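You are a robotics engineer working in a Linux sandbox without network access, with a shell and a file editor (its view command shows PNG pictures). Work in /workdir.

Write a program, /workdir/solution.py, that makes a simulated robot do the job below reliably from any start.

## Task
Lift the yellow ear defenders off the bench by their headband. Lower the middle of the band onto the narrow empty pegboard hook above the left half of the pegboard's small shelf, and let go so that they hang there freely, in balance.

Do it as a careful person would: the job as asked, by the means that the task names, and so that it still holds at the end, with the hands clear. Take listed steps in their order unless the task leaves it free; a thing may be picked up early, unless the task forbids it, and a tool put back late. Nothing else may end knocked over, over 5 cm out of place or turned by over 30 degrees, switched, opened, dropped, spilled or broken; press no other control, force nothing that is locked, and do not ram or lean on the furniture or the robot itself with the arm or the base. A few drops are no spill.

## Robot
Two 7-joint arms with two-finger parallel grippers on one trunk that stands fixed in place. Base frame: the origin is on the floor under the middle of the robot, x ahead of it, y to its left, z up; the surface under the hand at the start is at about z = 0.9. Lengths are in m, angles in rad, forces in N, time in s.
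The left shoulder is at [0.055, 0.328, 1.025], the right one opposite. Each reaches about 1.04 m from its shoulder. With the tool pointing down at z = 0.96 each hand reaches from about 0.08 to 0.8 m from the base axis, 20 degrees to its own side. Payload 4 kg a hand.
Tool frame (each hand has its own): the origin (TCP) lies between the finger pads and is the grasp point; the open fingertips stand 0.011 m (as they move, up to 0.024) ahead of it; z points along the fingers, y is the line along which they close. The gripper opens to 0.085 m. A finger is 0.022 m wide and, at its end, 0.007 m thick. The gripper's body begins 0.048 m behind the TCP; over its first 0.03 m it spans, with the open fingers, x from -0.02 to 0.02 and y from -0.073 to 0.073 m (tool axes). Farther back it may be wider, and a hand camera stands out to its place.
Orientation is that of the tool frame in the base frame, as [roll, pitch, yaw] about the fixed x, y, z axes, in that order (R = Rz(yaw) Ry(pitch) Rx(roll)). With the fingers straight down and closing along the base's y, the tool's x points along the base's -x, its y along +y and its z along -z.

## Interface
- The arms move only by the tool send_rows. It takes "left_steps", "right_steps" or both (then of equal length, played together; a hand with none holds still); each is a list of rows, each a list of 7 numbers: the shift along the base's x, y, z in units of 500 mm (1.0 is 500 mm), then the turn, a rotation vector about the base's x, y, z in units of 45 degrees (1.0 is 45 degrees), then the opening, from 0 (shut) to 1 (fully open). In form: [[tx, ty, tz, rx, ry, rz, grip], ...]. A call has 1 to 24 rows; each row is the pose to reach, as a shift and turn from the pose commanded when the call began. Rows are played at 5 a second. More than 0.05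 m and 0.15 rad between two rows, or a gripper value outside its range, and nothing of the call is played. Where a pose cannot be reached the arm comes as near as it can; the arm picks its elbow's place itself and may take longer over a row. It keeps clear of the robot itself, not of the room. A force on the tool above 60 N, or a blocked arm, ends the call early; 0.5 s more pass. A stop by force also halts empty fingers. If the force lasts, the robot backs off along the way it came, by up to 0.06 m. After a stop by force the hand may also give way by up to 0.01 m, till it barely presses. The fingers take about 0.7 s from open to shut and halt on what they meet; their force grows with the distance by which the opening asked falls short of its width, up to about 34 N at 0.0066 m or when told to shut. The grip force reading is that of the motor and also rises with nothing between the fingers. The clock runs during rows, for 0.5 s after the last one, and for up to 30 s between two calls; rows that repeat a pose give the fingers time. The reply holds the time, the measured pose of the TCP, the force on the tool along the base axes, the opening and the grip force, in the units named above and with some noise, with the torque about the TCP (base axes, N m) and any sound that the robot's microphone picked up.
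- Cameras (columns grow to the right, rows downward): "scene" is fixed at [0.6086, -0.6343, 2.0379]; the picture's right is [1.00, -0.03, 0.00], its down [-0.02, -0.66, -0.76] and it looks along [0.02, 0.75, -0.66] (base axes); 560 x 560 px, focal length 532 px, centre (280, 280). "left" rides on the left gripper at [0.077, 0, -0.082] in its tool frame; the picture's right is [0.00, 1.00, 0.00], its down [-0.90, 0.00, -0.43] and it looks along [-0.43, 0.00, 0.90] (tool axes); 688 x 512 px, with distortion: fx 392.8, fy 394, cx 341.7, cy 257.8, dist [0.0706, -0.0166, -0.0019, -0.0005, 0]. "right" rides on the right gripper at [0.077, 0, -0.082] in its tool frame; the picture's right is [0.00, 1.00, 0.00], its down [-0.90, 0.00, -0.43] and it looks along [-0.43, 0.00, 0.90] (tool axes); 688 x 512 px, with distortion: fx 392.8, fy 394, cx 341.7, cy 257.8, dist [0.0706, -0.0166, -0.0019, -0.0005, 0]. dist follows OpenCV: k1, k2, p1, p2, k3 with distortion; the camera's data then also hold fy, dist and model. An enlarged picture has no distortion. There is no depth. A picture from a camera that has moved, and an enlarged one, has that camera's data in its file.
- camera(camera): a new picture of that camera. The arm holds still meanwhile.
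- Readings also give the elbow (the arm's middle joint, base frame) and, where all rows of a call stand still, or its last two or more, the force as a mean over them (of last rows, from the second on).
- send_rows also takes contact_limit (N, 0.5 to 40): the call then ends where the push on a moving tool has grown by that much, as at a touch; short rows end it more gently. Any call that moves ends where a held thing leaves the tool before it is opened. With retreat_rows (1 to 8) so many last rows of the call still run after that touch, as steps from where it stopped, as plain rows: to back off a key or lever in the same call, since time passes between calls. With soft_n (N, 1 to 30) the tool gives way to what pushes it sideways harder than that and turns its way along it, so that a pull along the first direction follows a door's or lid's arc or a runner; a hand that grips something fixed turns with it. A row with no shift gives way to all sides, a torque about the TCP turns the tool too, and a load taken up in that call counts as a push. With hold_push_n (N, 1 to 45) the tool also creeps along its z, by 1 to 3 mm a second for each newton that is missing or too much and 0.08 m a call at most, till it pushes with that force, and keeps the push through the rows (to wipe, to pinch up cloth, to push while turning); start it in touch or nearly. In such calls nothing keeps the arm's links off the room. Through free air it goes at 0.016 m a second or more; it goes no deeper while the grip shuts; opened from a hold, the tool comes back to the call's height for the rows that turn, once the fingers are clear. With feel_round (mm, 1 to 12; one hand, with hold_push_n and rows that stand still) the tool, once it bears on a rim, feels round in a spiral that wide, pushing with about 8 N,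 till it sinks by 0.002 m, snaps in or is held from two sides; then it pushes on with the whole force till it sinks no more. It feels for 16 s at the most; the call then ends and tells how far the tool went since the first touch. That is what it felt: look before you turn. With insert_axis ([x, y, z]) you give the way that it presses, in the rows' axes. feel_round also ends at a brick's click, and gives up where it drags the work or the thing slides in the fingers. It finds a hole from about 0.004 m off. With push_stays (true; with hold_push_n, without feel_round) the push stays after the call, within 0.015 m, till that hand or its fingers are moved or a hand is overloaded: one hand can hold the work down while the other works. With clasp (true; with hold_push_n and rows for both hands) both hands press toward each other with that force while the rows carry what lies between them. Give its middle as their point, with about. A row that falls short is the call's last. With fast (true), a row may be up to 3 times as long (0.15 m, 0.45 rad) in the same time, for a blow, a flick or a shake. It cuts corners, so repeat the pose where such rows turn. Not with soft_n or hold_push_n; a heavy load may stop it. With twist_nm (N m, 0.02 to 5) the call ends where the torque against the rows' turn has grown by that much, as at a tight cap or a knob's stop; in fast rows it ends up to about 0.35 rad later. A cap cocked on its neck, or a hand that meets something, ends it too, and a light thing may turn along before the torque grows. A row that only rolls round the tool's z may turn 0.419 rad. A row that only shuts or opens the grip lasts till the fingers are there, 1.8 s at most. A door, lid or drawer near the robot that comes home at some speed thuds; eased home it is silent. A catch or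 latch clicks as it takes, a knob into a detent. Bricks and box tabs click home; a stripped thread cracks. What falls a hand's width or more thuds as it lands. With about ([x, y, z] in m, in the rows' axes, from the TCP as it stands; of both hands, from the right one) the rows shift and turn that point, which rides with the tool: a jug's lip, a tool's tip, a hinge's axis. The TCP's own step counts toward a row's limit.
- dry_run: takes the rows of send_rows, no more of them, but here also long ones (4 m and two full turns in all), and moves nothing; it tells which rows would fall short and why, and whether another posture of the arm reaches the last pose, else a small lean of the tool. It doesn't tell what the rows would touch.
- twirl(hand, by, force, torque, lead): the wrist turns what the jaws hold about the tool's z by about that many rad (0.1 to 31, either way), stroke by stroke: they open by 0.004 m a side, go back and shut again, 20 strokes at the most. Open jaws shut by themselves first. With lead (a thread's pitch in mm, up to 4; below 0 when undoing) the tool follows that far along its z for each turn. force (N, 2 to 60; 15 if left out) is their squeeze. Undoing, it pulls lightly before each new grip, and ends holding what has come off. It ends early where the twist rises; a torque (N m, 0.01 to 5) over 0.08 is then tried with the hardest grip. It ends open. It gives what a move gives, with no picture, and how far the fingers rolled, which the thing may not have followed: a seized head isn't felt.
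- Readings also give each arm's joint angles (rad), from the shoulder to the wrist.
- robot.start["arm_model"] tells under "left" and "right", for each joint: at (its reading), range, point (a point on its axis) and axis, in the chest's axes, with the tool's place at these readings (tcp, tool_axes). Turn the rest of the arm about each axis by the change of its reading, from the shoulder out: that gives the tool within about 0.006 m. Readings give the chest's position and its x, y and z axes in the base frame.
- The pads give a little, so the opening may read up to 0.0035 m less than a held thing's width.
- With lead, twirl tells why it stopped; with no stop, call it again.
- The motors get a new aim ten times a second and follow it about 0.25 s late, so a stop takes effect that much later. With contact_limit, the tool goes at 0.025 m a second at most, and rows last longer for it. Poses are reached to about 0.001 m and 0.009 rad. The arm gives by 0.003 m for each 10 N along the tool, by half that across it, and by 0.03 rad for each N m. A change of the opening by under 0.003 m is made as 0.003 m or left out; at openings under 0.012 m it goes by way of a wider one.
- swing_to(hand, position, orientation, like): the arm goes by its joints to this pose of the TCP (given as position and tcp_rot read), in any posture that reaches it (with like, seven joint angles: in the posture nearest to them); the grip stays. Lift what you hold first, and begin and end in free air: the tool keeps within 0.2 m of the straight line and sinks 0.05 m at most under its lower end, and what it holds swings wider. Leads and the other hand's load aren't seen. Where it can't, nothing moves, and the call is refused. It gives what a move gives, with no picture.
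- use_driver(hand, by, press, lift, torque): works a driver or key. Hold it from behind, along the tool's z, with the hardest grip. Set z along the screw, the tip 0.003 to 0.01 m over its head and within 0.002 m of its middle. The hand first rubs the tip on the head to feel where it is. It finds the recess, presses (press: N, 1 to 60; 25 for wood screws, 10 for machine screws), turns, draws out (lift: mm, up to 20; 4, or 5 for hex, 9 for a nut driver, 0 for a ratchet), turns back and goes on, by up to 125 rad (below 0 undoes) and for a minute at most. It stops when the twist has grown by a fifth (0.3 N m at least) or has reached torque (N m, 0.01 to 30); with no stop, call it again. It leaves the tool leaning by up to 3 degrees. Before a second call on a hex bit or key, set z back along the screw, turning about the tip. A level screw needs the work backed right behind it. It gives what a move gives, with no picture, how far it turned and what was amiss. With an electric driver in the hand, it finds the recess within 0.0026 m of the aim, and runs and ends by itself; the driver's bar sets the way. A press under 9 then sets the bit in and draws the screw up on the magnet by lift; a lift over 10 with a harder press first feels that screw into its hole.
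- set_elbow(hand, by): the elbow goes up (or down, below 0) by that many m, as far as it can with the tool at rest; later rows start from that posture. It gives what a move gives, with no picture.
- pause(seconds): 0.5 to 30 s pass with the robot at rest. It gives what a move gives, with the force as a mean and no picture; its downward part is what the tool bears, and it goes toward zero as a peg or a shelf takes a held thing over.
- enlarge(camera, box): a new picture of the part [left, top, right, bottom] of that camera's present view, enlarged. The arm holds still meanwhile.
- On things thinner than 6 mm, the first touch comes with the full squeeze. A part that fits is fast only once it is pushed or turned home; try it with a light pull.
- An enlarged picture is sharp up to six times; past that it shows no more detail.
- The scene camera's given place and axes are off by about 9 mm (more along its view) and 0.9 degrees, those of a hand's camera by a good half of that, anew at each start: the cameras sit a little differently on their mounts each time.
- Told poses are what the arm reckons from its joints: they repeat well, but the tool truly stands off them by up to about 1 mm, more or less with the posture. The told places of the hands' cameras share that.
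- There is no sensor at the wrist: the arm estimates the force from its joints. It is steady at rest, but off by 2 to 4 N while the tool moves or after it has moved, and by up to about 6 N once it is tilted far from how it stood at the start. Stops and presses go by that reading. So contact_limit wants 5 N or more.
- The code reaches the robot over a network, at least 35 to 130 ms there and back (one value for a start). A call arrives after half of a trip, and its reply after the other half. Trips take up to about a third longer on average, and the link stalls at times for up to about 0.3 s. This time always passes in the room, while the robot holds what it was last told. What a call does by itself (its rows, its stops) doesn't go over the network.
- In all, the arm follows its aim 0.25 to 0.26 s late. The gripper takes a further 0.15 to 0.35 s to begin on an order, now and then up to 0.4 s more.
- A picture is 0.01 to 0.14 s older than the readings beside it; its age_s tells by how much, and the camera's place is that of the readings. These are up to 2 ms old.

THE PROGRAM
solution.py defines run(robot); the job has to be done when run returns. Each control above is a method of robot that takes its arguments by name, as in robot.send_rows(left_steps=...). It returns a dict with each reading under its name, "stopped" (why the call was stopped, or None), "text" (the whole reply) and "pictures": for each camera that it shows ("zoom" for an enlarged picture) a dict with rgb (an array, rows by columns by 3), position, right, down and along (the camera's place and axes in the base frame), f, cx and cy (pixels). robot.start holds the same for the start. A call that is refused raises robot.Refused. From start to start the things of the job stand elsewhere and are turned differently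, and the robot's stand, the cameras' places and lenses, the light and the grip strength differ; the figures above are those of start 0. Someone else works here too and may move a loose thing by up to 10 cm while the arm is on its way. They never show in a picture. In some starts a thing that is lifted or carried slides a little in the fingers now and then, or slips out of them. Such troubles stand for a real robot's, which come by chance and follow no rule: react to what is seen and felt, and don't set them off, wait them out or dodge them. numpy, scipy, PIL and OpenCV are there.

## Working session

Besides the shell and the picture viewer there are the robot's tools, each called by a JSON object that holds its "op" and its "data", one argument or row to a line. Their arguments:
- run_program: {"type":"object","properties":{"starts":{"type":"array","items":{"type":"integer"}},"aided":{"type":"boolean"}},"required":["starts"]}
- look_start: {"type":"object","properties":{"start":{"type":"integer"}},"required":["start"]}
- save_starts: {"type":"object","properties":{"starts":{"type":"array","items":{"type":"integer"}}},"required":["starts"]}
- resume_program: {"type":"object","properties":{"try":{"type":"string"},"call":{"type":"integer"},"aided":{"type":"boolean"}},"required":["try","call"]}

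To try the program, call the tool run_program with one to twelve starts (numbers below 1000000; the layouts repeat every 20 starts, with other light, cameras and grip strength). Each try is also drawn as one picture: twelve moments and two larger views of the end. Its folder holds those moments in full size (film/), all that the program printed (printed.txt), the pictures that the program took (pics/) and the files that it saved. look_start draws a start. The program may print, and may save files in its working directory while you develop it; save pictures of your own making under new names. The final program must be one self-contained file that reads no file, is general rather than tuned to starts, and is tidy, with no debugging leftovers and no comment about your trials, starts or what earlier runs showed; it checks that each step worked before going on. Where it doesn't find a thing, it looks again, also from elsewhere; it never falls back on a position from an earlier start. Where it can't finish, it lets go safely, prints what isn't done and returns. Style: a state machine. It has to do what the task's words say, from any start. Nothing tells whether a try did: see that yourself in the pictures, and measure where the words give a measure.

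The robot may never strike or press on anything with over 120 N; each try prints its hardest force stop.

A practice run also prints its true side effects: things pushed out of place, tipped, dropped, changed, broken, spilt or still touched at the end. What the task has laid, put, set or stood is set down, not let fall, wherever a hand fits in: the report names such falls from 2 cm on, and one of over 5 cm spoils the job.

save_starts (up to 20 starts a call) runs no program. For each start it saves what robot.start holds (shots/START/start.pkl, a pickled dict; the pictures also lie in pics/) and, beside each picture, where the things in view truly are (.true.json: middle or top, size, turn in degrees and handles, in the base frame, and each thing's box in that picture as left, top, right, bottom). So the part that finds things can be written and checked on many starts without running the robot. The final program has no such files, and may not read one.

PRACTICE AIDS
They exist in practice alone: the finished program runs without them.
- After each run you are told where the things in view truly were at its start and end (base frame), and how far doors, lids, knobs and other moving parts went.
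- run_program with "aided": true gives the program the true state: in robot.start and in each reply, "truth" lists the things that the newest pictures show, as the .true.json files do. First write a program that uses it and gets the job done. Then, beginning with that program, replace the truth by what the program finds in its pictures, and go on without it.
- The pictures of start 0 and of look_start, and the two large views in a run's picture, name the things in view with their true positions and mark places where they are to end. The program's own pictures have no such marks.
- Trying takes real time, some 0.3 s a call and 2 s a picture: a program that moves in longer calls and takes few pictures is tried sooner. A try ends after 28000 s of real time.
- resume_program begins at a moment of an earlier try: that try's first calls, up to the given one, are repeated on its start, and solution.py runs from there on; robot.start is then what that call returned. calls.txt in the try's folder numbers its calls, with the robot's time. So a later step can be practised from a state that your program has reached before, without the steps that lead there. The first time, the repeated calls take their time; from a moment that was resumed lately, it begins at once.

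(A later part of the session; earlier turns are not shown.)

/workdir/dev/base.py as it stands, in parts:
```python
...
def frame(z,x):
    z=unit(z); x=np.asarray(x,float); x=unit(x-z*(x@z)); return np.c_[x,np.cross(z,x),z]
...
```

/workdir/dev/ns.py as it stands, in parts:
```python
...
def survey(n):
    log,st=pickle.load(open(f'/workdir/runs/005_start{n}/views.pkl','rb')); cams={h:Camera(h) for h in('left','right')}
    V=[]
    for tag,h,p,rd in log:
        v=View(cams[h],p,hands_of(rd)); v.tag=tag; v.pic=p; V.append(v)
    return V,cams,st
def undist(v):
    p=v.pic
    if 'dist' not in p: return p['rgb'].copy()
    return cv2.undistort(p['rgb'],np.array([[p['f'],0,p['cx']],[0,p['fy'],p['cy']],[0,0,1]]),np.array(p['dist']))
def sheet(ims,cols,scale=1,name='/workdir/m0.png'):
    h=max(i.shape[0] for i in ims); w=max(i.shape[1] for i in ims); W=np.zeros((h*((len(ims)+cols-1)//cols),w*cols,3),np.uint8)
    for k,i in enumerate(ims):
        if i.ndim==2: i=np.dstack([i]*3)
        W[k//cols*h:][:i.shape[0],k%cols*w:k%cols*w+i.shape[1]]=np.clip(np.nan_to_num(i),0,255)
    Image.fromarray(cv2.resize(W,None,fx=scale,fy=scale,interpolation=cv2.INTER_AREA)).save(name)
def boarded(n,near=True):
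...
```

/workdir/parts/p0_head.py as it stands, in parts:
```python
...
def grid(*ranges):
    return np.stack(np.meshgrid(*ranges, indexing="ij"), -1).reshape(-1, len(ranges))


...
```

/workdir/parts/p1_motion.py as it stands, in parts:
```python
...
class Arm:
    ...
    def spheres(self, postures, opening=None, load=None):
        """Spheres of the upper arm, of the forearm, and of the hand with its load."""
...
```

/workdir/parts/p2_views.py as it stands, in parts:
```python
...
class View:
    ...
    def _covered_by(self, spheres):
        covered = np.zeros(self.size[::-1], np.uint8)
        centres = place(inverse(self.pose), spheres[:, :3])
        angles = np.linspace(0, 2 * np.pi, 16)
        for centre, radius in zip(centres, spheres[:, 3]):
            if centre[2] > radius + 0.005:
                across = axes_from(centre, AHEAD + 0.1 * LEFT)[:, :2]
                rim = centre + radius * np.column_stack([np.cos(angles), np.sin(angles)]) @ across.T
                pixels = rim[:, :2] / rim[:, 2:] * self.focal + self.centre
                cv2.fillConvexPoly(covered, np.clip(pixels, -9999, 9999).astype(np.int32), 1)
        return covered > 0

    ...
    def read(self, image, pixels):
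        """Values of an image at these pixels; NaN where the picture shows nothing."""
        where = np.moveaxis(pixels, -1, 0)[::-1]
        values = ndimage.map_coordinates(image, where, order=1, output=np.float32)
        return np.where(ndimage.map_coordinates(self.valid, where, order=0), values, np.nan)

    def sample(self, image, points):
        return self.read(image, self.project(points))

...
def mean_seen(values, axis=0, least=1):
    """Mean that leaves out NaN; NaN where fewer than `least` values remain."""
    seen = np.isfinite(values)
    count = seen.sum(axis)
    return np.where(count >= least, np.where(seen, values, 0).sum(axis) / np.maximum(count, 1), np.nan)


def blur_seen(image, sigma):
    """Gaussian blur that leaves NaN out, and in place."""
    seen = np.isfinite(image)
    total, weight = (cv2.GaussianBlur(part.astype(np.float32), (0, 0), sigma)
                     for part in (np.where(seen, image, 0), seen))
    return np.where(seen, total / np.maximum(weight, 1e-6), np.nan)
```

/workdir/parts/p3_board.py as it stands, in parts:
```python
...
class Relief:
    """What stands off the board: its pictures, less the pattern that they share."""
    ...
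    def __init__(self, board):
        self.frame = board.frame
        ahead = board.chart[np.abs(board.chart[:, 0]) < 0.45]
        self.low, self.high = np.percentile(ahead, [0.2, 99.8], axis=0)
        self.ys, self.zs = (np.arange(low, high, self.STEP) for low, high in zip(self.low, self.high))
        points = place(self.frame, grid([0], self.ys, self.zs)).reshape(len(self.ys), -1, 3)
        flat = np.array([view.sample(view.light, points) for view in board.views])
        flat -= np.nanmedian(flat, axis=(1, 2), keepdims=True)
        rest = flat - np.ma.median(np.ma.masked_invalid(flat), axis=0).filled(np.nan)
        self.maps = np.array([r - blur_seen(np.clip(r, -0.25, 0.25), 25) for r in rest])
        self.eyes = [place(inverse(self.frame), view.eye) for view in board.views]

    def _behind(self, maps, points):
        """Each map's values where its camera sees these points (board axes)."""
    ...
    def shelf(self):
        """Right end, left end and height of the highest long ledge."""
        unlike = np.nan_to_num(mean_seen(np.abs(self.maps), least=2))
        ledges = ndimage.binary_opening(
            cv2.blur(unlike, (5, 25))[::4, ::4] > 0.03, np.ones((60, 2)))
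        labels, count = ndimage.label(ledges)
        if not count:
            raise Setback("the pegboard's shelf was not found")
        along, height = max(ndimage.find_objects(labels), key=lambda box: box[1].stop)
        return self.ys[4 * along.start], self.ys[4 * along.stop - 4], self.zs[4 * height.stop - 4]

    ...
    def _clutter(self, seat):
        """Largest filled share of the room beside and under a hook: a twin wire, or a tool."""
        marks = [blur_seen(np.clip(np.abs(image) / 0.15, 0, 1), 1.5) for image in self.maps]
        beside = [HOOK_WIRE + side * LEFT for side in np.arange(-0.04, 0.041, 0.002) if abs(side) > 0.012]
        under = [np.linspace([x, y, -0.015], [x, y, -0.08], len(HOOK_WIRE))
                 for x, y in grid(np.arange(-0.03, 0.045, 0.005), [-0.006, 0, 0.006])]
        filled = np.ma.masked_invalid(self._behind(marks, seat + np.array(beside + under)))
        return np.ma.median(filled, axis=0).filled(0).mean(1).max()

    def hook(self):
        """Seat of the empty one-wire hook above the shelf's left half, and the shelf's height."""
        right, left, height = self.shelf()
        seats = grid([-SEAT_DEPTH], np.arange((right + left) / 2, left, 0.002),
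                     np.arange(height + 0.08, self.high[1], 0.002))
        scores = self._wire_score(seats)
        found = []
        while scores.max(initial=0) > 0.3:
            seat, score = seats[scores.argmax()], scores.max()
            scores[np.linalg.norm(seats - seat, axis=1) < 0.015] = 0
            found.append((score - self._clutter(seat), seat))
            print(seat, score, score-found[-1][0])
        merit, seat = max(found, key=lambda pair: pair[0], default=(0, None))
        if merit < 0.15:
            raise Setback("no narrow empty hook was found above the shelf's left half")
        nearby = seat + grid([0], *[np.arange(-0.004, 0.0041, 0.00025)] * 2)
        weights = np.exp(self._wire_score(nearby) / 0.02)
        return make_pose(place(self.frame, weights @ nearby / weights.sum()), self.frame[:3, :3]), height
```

View /workdir/m0.png

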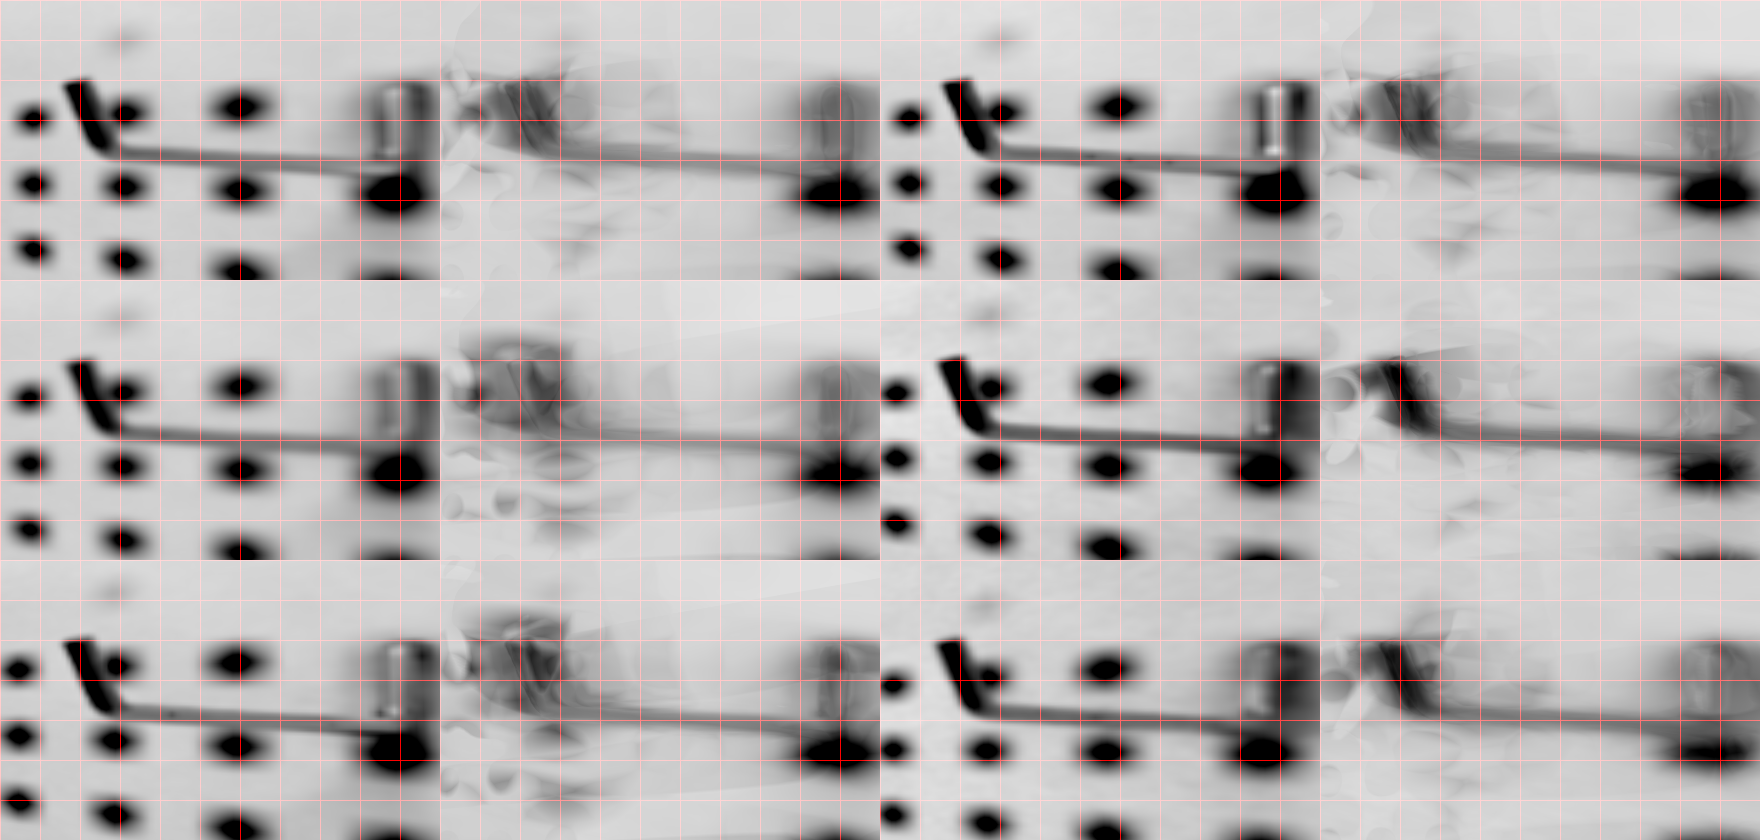

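```bash
cd /workdir/dev; cat > t8.py <<'E'
from ns import *
ims=[]
for n in (1,6,10,15):
    B,V,st=boarded(n,0); R=Relief(B)
    ims.append(cv2.resize(cv2.blur(np.nan_to_num(mean_seen(np.abs(R.maps), least=2)),(5,25)).T[::-1,::-1]*128/.03,(688,512)))
for v in (V[0],V[3]):
    im=undist(v); im[~v.valid]=im[~v.valid]//2+[100,0,0]; ims.append(im)
sheet(ims,3,.8)
E
python t8.py
```

```text
(no output)
```

View /workdir/m0.png

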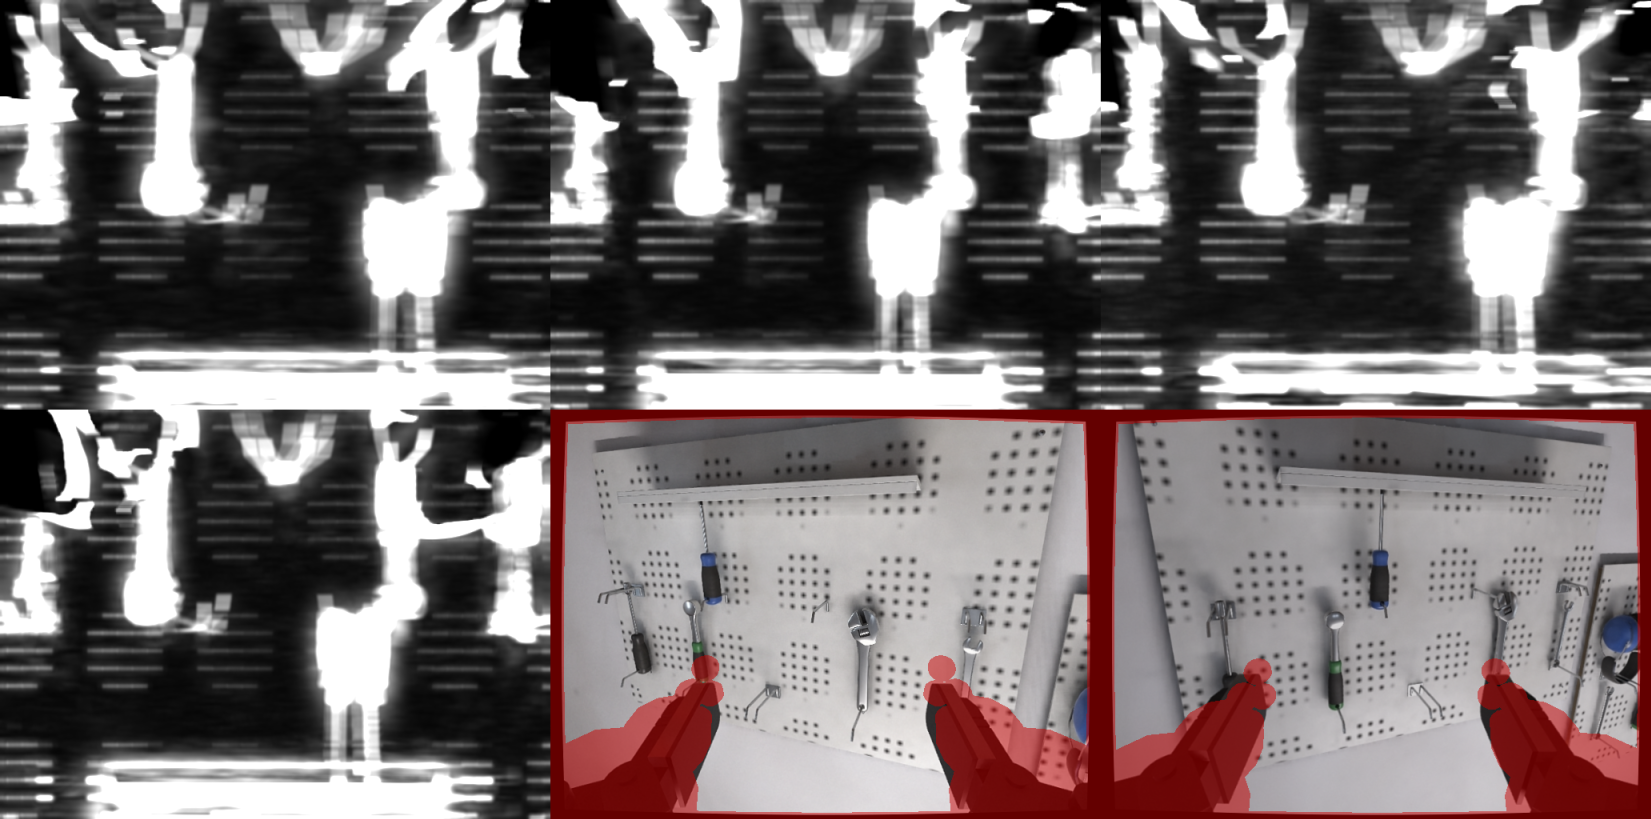

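```bash
cd /workdir; python - <<'E'
p=open('parts/p2_views.py').read()
p=p.replace("zip(centres, spheres[:, 3]):","zip(centres, spheres[:, 3] + 0.006):")
open('parts/p2_views.py','w').write(p)
p=open('parts/p3_board.py').read()
p=p.replace('''        """Right end, left end and height of the highest long ledge."""''','''        """Right end, left end and height of the largest long ledge."""''')
p=p.replace('''        ledges = ndimage.binary_opening(
            cv2.blur(unlike, (5, 25))[::4, ::4] > 0.03, np.ones((60, 2)))
        labels, count = ndimage.label(ledges)
''','''        ledges = ndimage.binary_opening(cv2.blur(unlike, (25, 25))[::4, ::4] > 0.04, np.ones((75, 3)))
        labels, count = ndimage.label(ledges)
''')
p=p.replace('''max(ndimage.find_objects(labels), key=lambda box: box[1].stop)''','''max(ndimage.find_objects(labels), key=lambda box: ledges[box].sum())''')
p=p.replace('''        filled = np.ma.masked_invalid(self._behind(marks, seat + np.array(beside + under)))
        return np.ma.median(filled, axis=0).filled(0).mean(1).max()
''','''        filled = np.sort(np.nan_to_num(self._behind(marks, seat + np.array(beside + under)), nan=1), axis=0)
        return filled[:3].mean((0, 2)).max()
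''')
p=p.replace("            print(seat, score, score-found[-1][0])\n","")
p=p.replace("        merit, seat = max(found","        self.found=sorted(found,key=lambda f:-f[0])\n        merit, seat = max(found")
open('parts/p3_board.py','w').write(p)
E
cd dev; cat > t8.py <<'E'
from ns import *
for n in (1,5,6,10,15,16):
  for near in (0,1):
    B,V,st=boarded(n,near); t=time.time(); R=Relief(B)
    H,h=R.hook(); print(n,len(B.views),np.round(R.shelf(),3),H[:3,3],[(round(float(m),2),s[1:].round(2).tolist()) for m,s in R.found[:3]],round(time.time()-t,1))
E
python t8.py
```

```text
1 5 [-0.391  0.249  1.417] [0.8277 0.0636 1.6024] [(0.52, [0.06, 1.6]), (0.18, [-0.07, 1.81]), (0.18, [0.14, 1.62])] 1.1
1 8 [-0.391  0.253  1.393] [0.8274 0.0644 1.6021] [(0.59, [0.07, 1.6]), (0.22, [0.15, 1.64]), (0.19, [-0.07, 1.82])] 1.6
5 5 [-0.392  0.252  1.416] [0.8273 0.0629 1.603 ] [(0.56, [0.06, 1.6]), (0.25, [0.14, 1.62]), (0.2, [-0.06, 1.82])] 1.1
5 8 [-0.391  0.253  1.392] [0.8279 0.0641 1.6021] [(0.61, [0.06, 1.6]), (0.24, [0.14, 1.63]), (0.2, [-0.07, 1.81])] 1.7
6 5 [-0.347  0.301  1.392] [0.8309 0.1131 1.6023] [(0.45, [0.11, 1.6]), (0.27, [-0.01, 1.82]), (0.23, [0.19, 1.62])] 1.1
6 8 [-0.346  0.302  1.389] [0.8287 0.1139 1.6022] [(0.52, [0.11, 1.6]), (0.32, [0.19, 1.62]), (0.3, [-0.01, 1.82])] 1.7
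10 5 [-0.389  0.255  1.409] [0.8257 0.0663 1.6029] [(0.66, [0.07, 1.6]), (0.25, [-0.06, 1.82]), (0.11, [0.14, 1.63])] 1.1
10 7 [-0.388  0.252  1.398] [0.8278 0.0667 1.603 ] [(0.72, [0.07, 1.6]), (0.24, [-0.06, 1.82]), (0.19, [0.14, 1.63])] 1.3
15 5 [-0.35   0.302  1.417] [0.8321 0.1135 1.6023] [(0.5, [0.11, 1.6]), (0.26, [-0.01, 1.82]), (0.22, [0.19, 1.62])] 1.1
15 8 [-0.35   0.306  1.393] [0.8299 0.1142 1.6024] [(0.53, [0.11, 1.6]), (0.29, [0.19, 1.62]), (0.25, [-0.01, 1.82])] 1.7
16 5 [-0.391  0.249  1.409] [0.8286 0.0625 1.6024] [(0.65, [0.06, 1.6]), (0.26, [-0.07, 1.82]), (0.13, [0.14, 1.63])] 1.0
16 8 [-0.392  0.252  1.393] [0.8283 0.0635 1.6025] [(0.66, [0.06, 1.6]), (0.27, [-0.07, 1.82]), (0.19, [0.14, 1.65])] 1.5
```

```bash
cd /workdir; python - <<'E'
p=open('parts/p3_board.py').read()
p=p.replace('''        filled = np.sort(np.nan_to_num(self._behind(marks, seat + np.array(beside + under)), nan=1), axis=0)
        return filled[:3].mean((0, 2)).max()
''','''        return median_seen(self._behind(marks, seat + np.array(beside + under)), unseen=1).mean(1).max()
''')
p=p.replace("np.ma.median(np.ma.masked_invalid(flat), axis=0).filled(np.nan)","median_seen(flat)")
p=p.replace("found.append((score - self._clutter(seat), seat))","found.append((score * (1 - self._clutter(seat)) ** 2, seat))")
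p=p.replace("if merit < 0.15:","if merit < 0.19:")
p=p.replace('''above the shelf's left half, and the shelf's height."""''','''above the shelf's left half, with the board's axes."""''')
p=p.replace("self.frame[:3, :3]), height","self.frame[:3, :3])")
open('parts/p3_board.py','w').write(p)
p=open('parts/p2_views.py').read()
p=p.replace('''def blur_seen''','''def median_seen(values, unseen=np.nan):
    """Median over the first axis that leaves out NaN."""
    return np.ma.median(np.ma.masked_invalid(values), axis=0).filled(unseen)


def blur_seen''')
open('parts/p2_views.py','w').write(p)
E
cd dev; sed -i 's/H,h=R.hook()/H=R.hook()/' t8.py; python t8.py; cat > t9.py <<'E'
from ns import *
ims=[]
for n in (1,6,16):
    V,cams,st=survey(n); ims+=[undist(v) for v in V if v.tag=='bench']
sheet(ims,3,.95)
E
python t9.py
```

```text
1 5 [-0.391  0.249  1.417] [0.8277 0.0636 1.6024] [(0.36, [0.06, 1.6]), (0.16, [-0.07, 1.81]), (0.13, [-0.06, 1.79])] 1.5
1 8 [-0.391  0.253  1.393] [0.8274 0.0644 1.6021] [(0.36, [0.07, 1.6]), (0.17, [-0.07, 1.82]), (0.14, [-0.06, 1.79])] 2.0
5 5 [-0.392  0.252  1.416] [0.8273 0.0629 1.603 ] [(0.43, [0.06, 1.6]), (0.2, [-0.06, 1.82]), (0.13, [-0.06, 1.79])] 1.1
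5 8 [-0.391  0.253  1.392] [0.8279 0.0641 1.6021] [(0.32, [0.06, 1.6]), (0.18, [-0.07, 1.81]), (0.13, [-0.06, 1.79])] 1.6
6 5 [-0.347  0.301  1.392] [0.8309 0.1131 1.6023] [(0.34, [0.11, 1.6]), (0.2, [-0.01, 1.82]), (0.13, [-0.01, 1.79])] 1.4
6 8 [-0.346  0.302  1.389] [0.8287 0.1139 1.6022] [(0.33, [0.11, 1.6]), (0.23, [-0.01, 1.82]), (0.13, [-0.01, 1.79])] 1.7
10 5 [-0.389  0.255  1.409] [0.8257 0.0663 1.6029] [(0.5, [0.07, 1.6]), (0.22, [-0.06, 1.82]), (0.12, [-0.06, 1.79])] 1.1
10 7 [-0.388  0.252  1.398] [0.8278 0.0667 1.603 ] [(0.49, [0.07, 1.6]), (0.21, [-0.06, 1.82]), (0.12, [-0.06, 1.79])] 1.4
15 5 [-0.35   0.302  1.417] [0.8321 0.1135 1.6023] [(0.35, [0.11, 1.6]), (0.19, [-0.01, 1.82]), (0.18, [-0.01, 1.79])] 1.1
15 8 [-0.35   0.306  1.393] [0.8299 0.1142 1.6024] [(0.28, [0.11, 1.6]), (0.2, [-0.01, 1.79]), (0.2, [-0.01, 1.82])] 1.8
16 5 [-0.391  0.249  1.409] [0.8286 0.0625 1.6024] [(0.54, [0.06, 1.6]), (0.23, [-0.07, 1.82]), (0.14, [-0.06, 1.79])] 1.0
16 8 [-0.392  0.252  1.393] [0.8283 0.0635 1.6025] [(0.44, [0.06, 1.6]), (0.23, [-0.07, 1.82]), (0.11, [0.14, 1.65])] 1.5
```

View /workdir/m0.png

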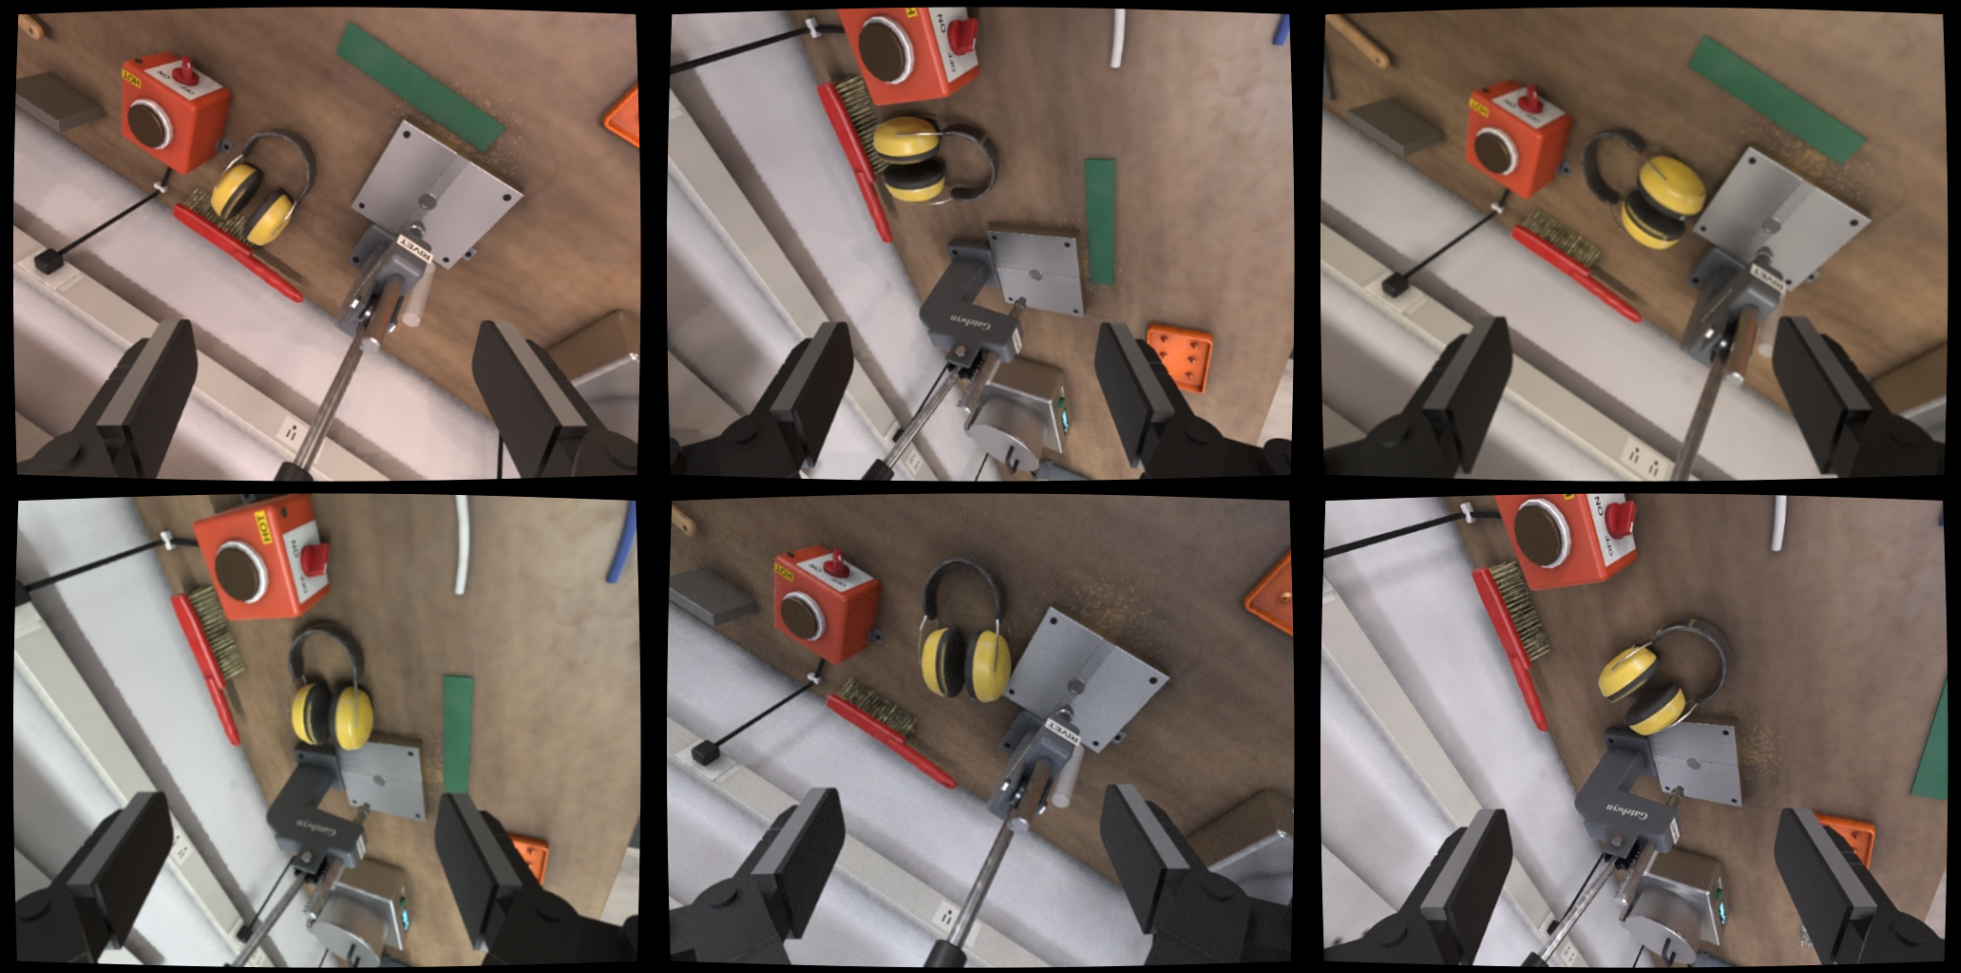

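```bash
cd /workdir; sed -i 's/axis=1) < 0.015\] = 0/axis=1) < 0.035] = 0/; s/while scores.max(initial=0) > 0.3:/while scores.max(initial=0) > 0.4:/' parts/p3_board.py; cd dev; python t8.py | cut -c1-150; cat > t9.py <<'E'
from ns import *
ims=[]
xs=np.arange(0.85,0.2,-0.002); ys=np.arange(0.45,-0.45,-0.002)
for n in (1,6,16):
    B,V,st=boarded(n)
    for v in V:
        if v.tag!='bench': continue
        P=grid(xs,ys,[0.9]).reshape(len(xs),len(ys),3); rgb=undist(v).astype(np.float32)
        ims.append(np.dstack([v.sample(rgb[...,c],P) for c in range(3)]))
        r,g=v.tint
        ims.append(np.dstack([v.sample(r,P)*500+50,v.sample(g,P)*500+50,0*P[...,0]]))
sheet(ims,4,1)
E
python t9.py
```

```text
1 5 [-0.391  0.249  1.417] [0.8277 0.0636 1.6024] [(0.36, [0.06, 1.6]), (0.06, [0.14, 1.63]), (0.05, [-0.05, 1.8])] 0.8
1 8 [-0.391  0.253  1.393] [0.8274 0.0644 1.6021] [(0.36, [0.07, 1.6]), (0.09, [0.15, 1.64]), (0.05, [-0.05, 1.81])] 1.1
5 5 [-0.392  0.252  1.416] [0.8273 0.0629 1.603 ] [(0.43, [0.06, 1.6]), (0.05, [0.14, 1.63]), (0.05, [-0.05, 1.8])] 0.7
5 8 [-0.391  0.253  1.392] [0.8279 0.0641 1.6021] [(0.32, [0.06, 1.6]), (0.08, [0.15, 1.64]), (0.04, [-0.05, 1.8])] 1.2
6 5 [-0.347  0.301  1.392] [0.8309 0.1131 1.6023] [(0.34, [0.11, 1.6]), (0.1, [0.19, 1.62]), (0.07, [-0.0, 1.8])] 0.9
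6 8 [-0.346  0.302  1.389] [0.8287 0.1139 1.6022] [(0.33, [0.11, 1.6]), (0.09, [0.19, 1.62]), (0.07, [0.19, 1.66])] 1.3
10 5 [-0.389  0.255  1.409] [0.8257 0.0663 1.6029] [(0.5, [0.07, 1.6]), (0.09, [0.14, 1.81]), (0.05, [0.16, 1.77])] 0.7
10 7 [-0.388  0.252  1.398] [0.8278 0.0667 1.603 ] [(0.49, [0.07, 1.6]), (0.11, [0.16, 1.77]), (0.07, [0.14, 1.63])] 1.0
15 5 [-0.35   0.302  1.417] [0.8321 0.1135 1.6023] [(0.35, [0.11, 1.6]), (0.08, [0.19, 1.62]), (0.07, [0.19, 1.66])] 0.8
15 8 [-0.35   0.306  1.393] [0.8299 0.1142 1.6024] [(0.28, [0.11, 1.6]), (0.1, [0.19, 1.63]), (0.06, [-0.0, 1.8])] 1.3
16 5 [-0.391  0.249  1.409] [0.8286 0.0625 1.6024] [(0.54, [0.06, 1.6]), (0.06, [-0.05, 1.81]), (0.05, [0.14, 1.63])] 0.7
16 8 [-0.392  0.252  1.393] [0.8283 0.0635 1.6025] [(0.44, [0.06, 1.6]), (0.11, [0.14, 1.65]), (0.06, [-0.05, 1.8])] 1.2
```

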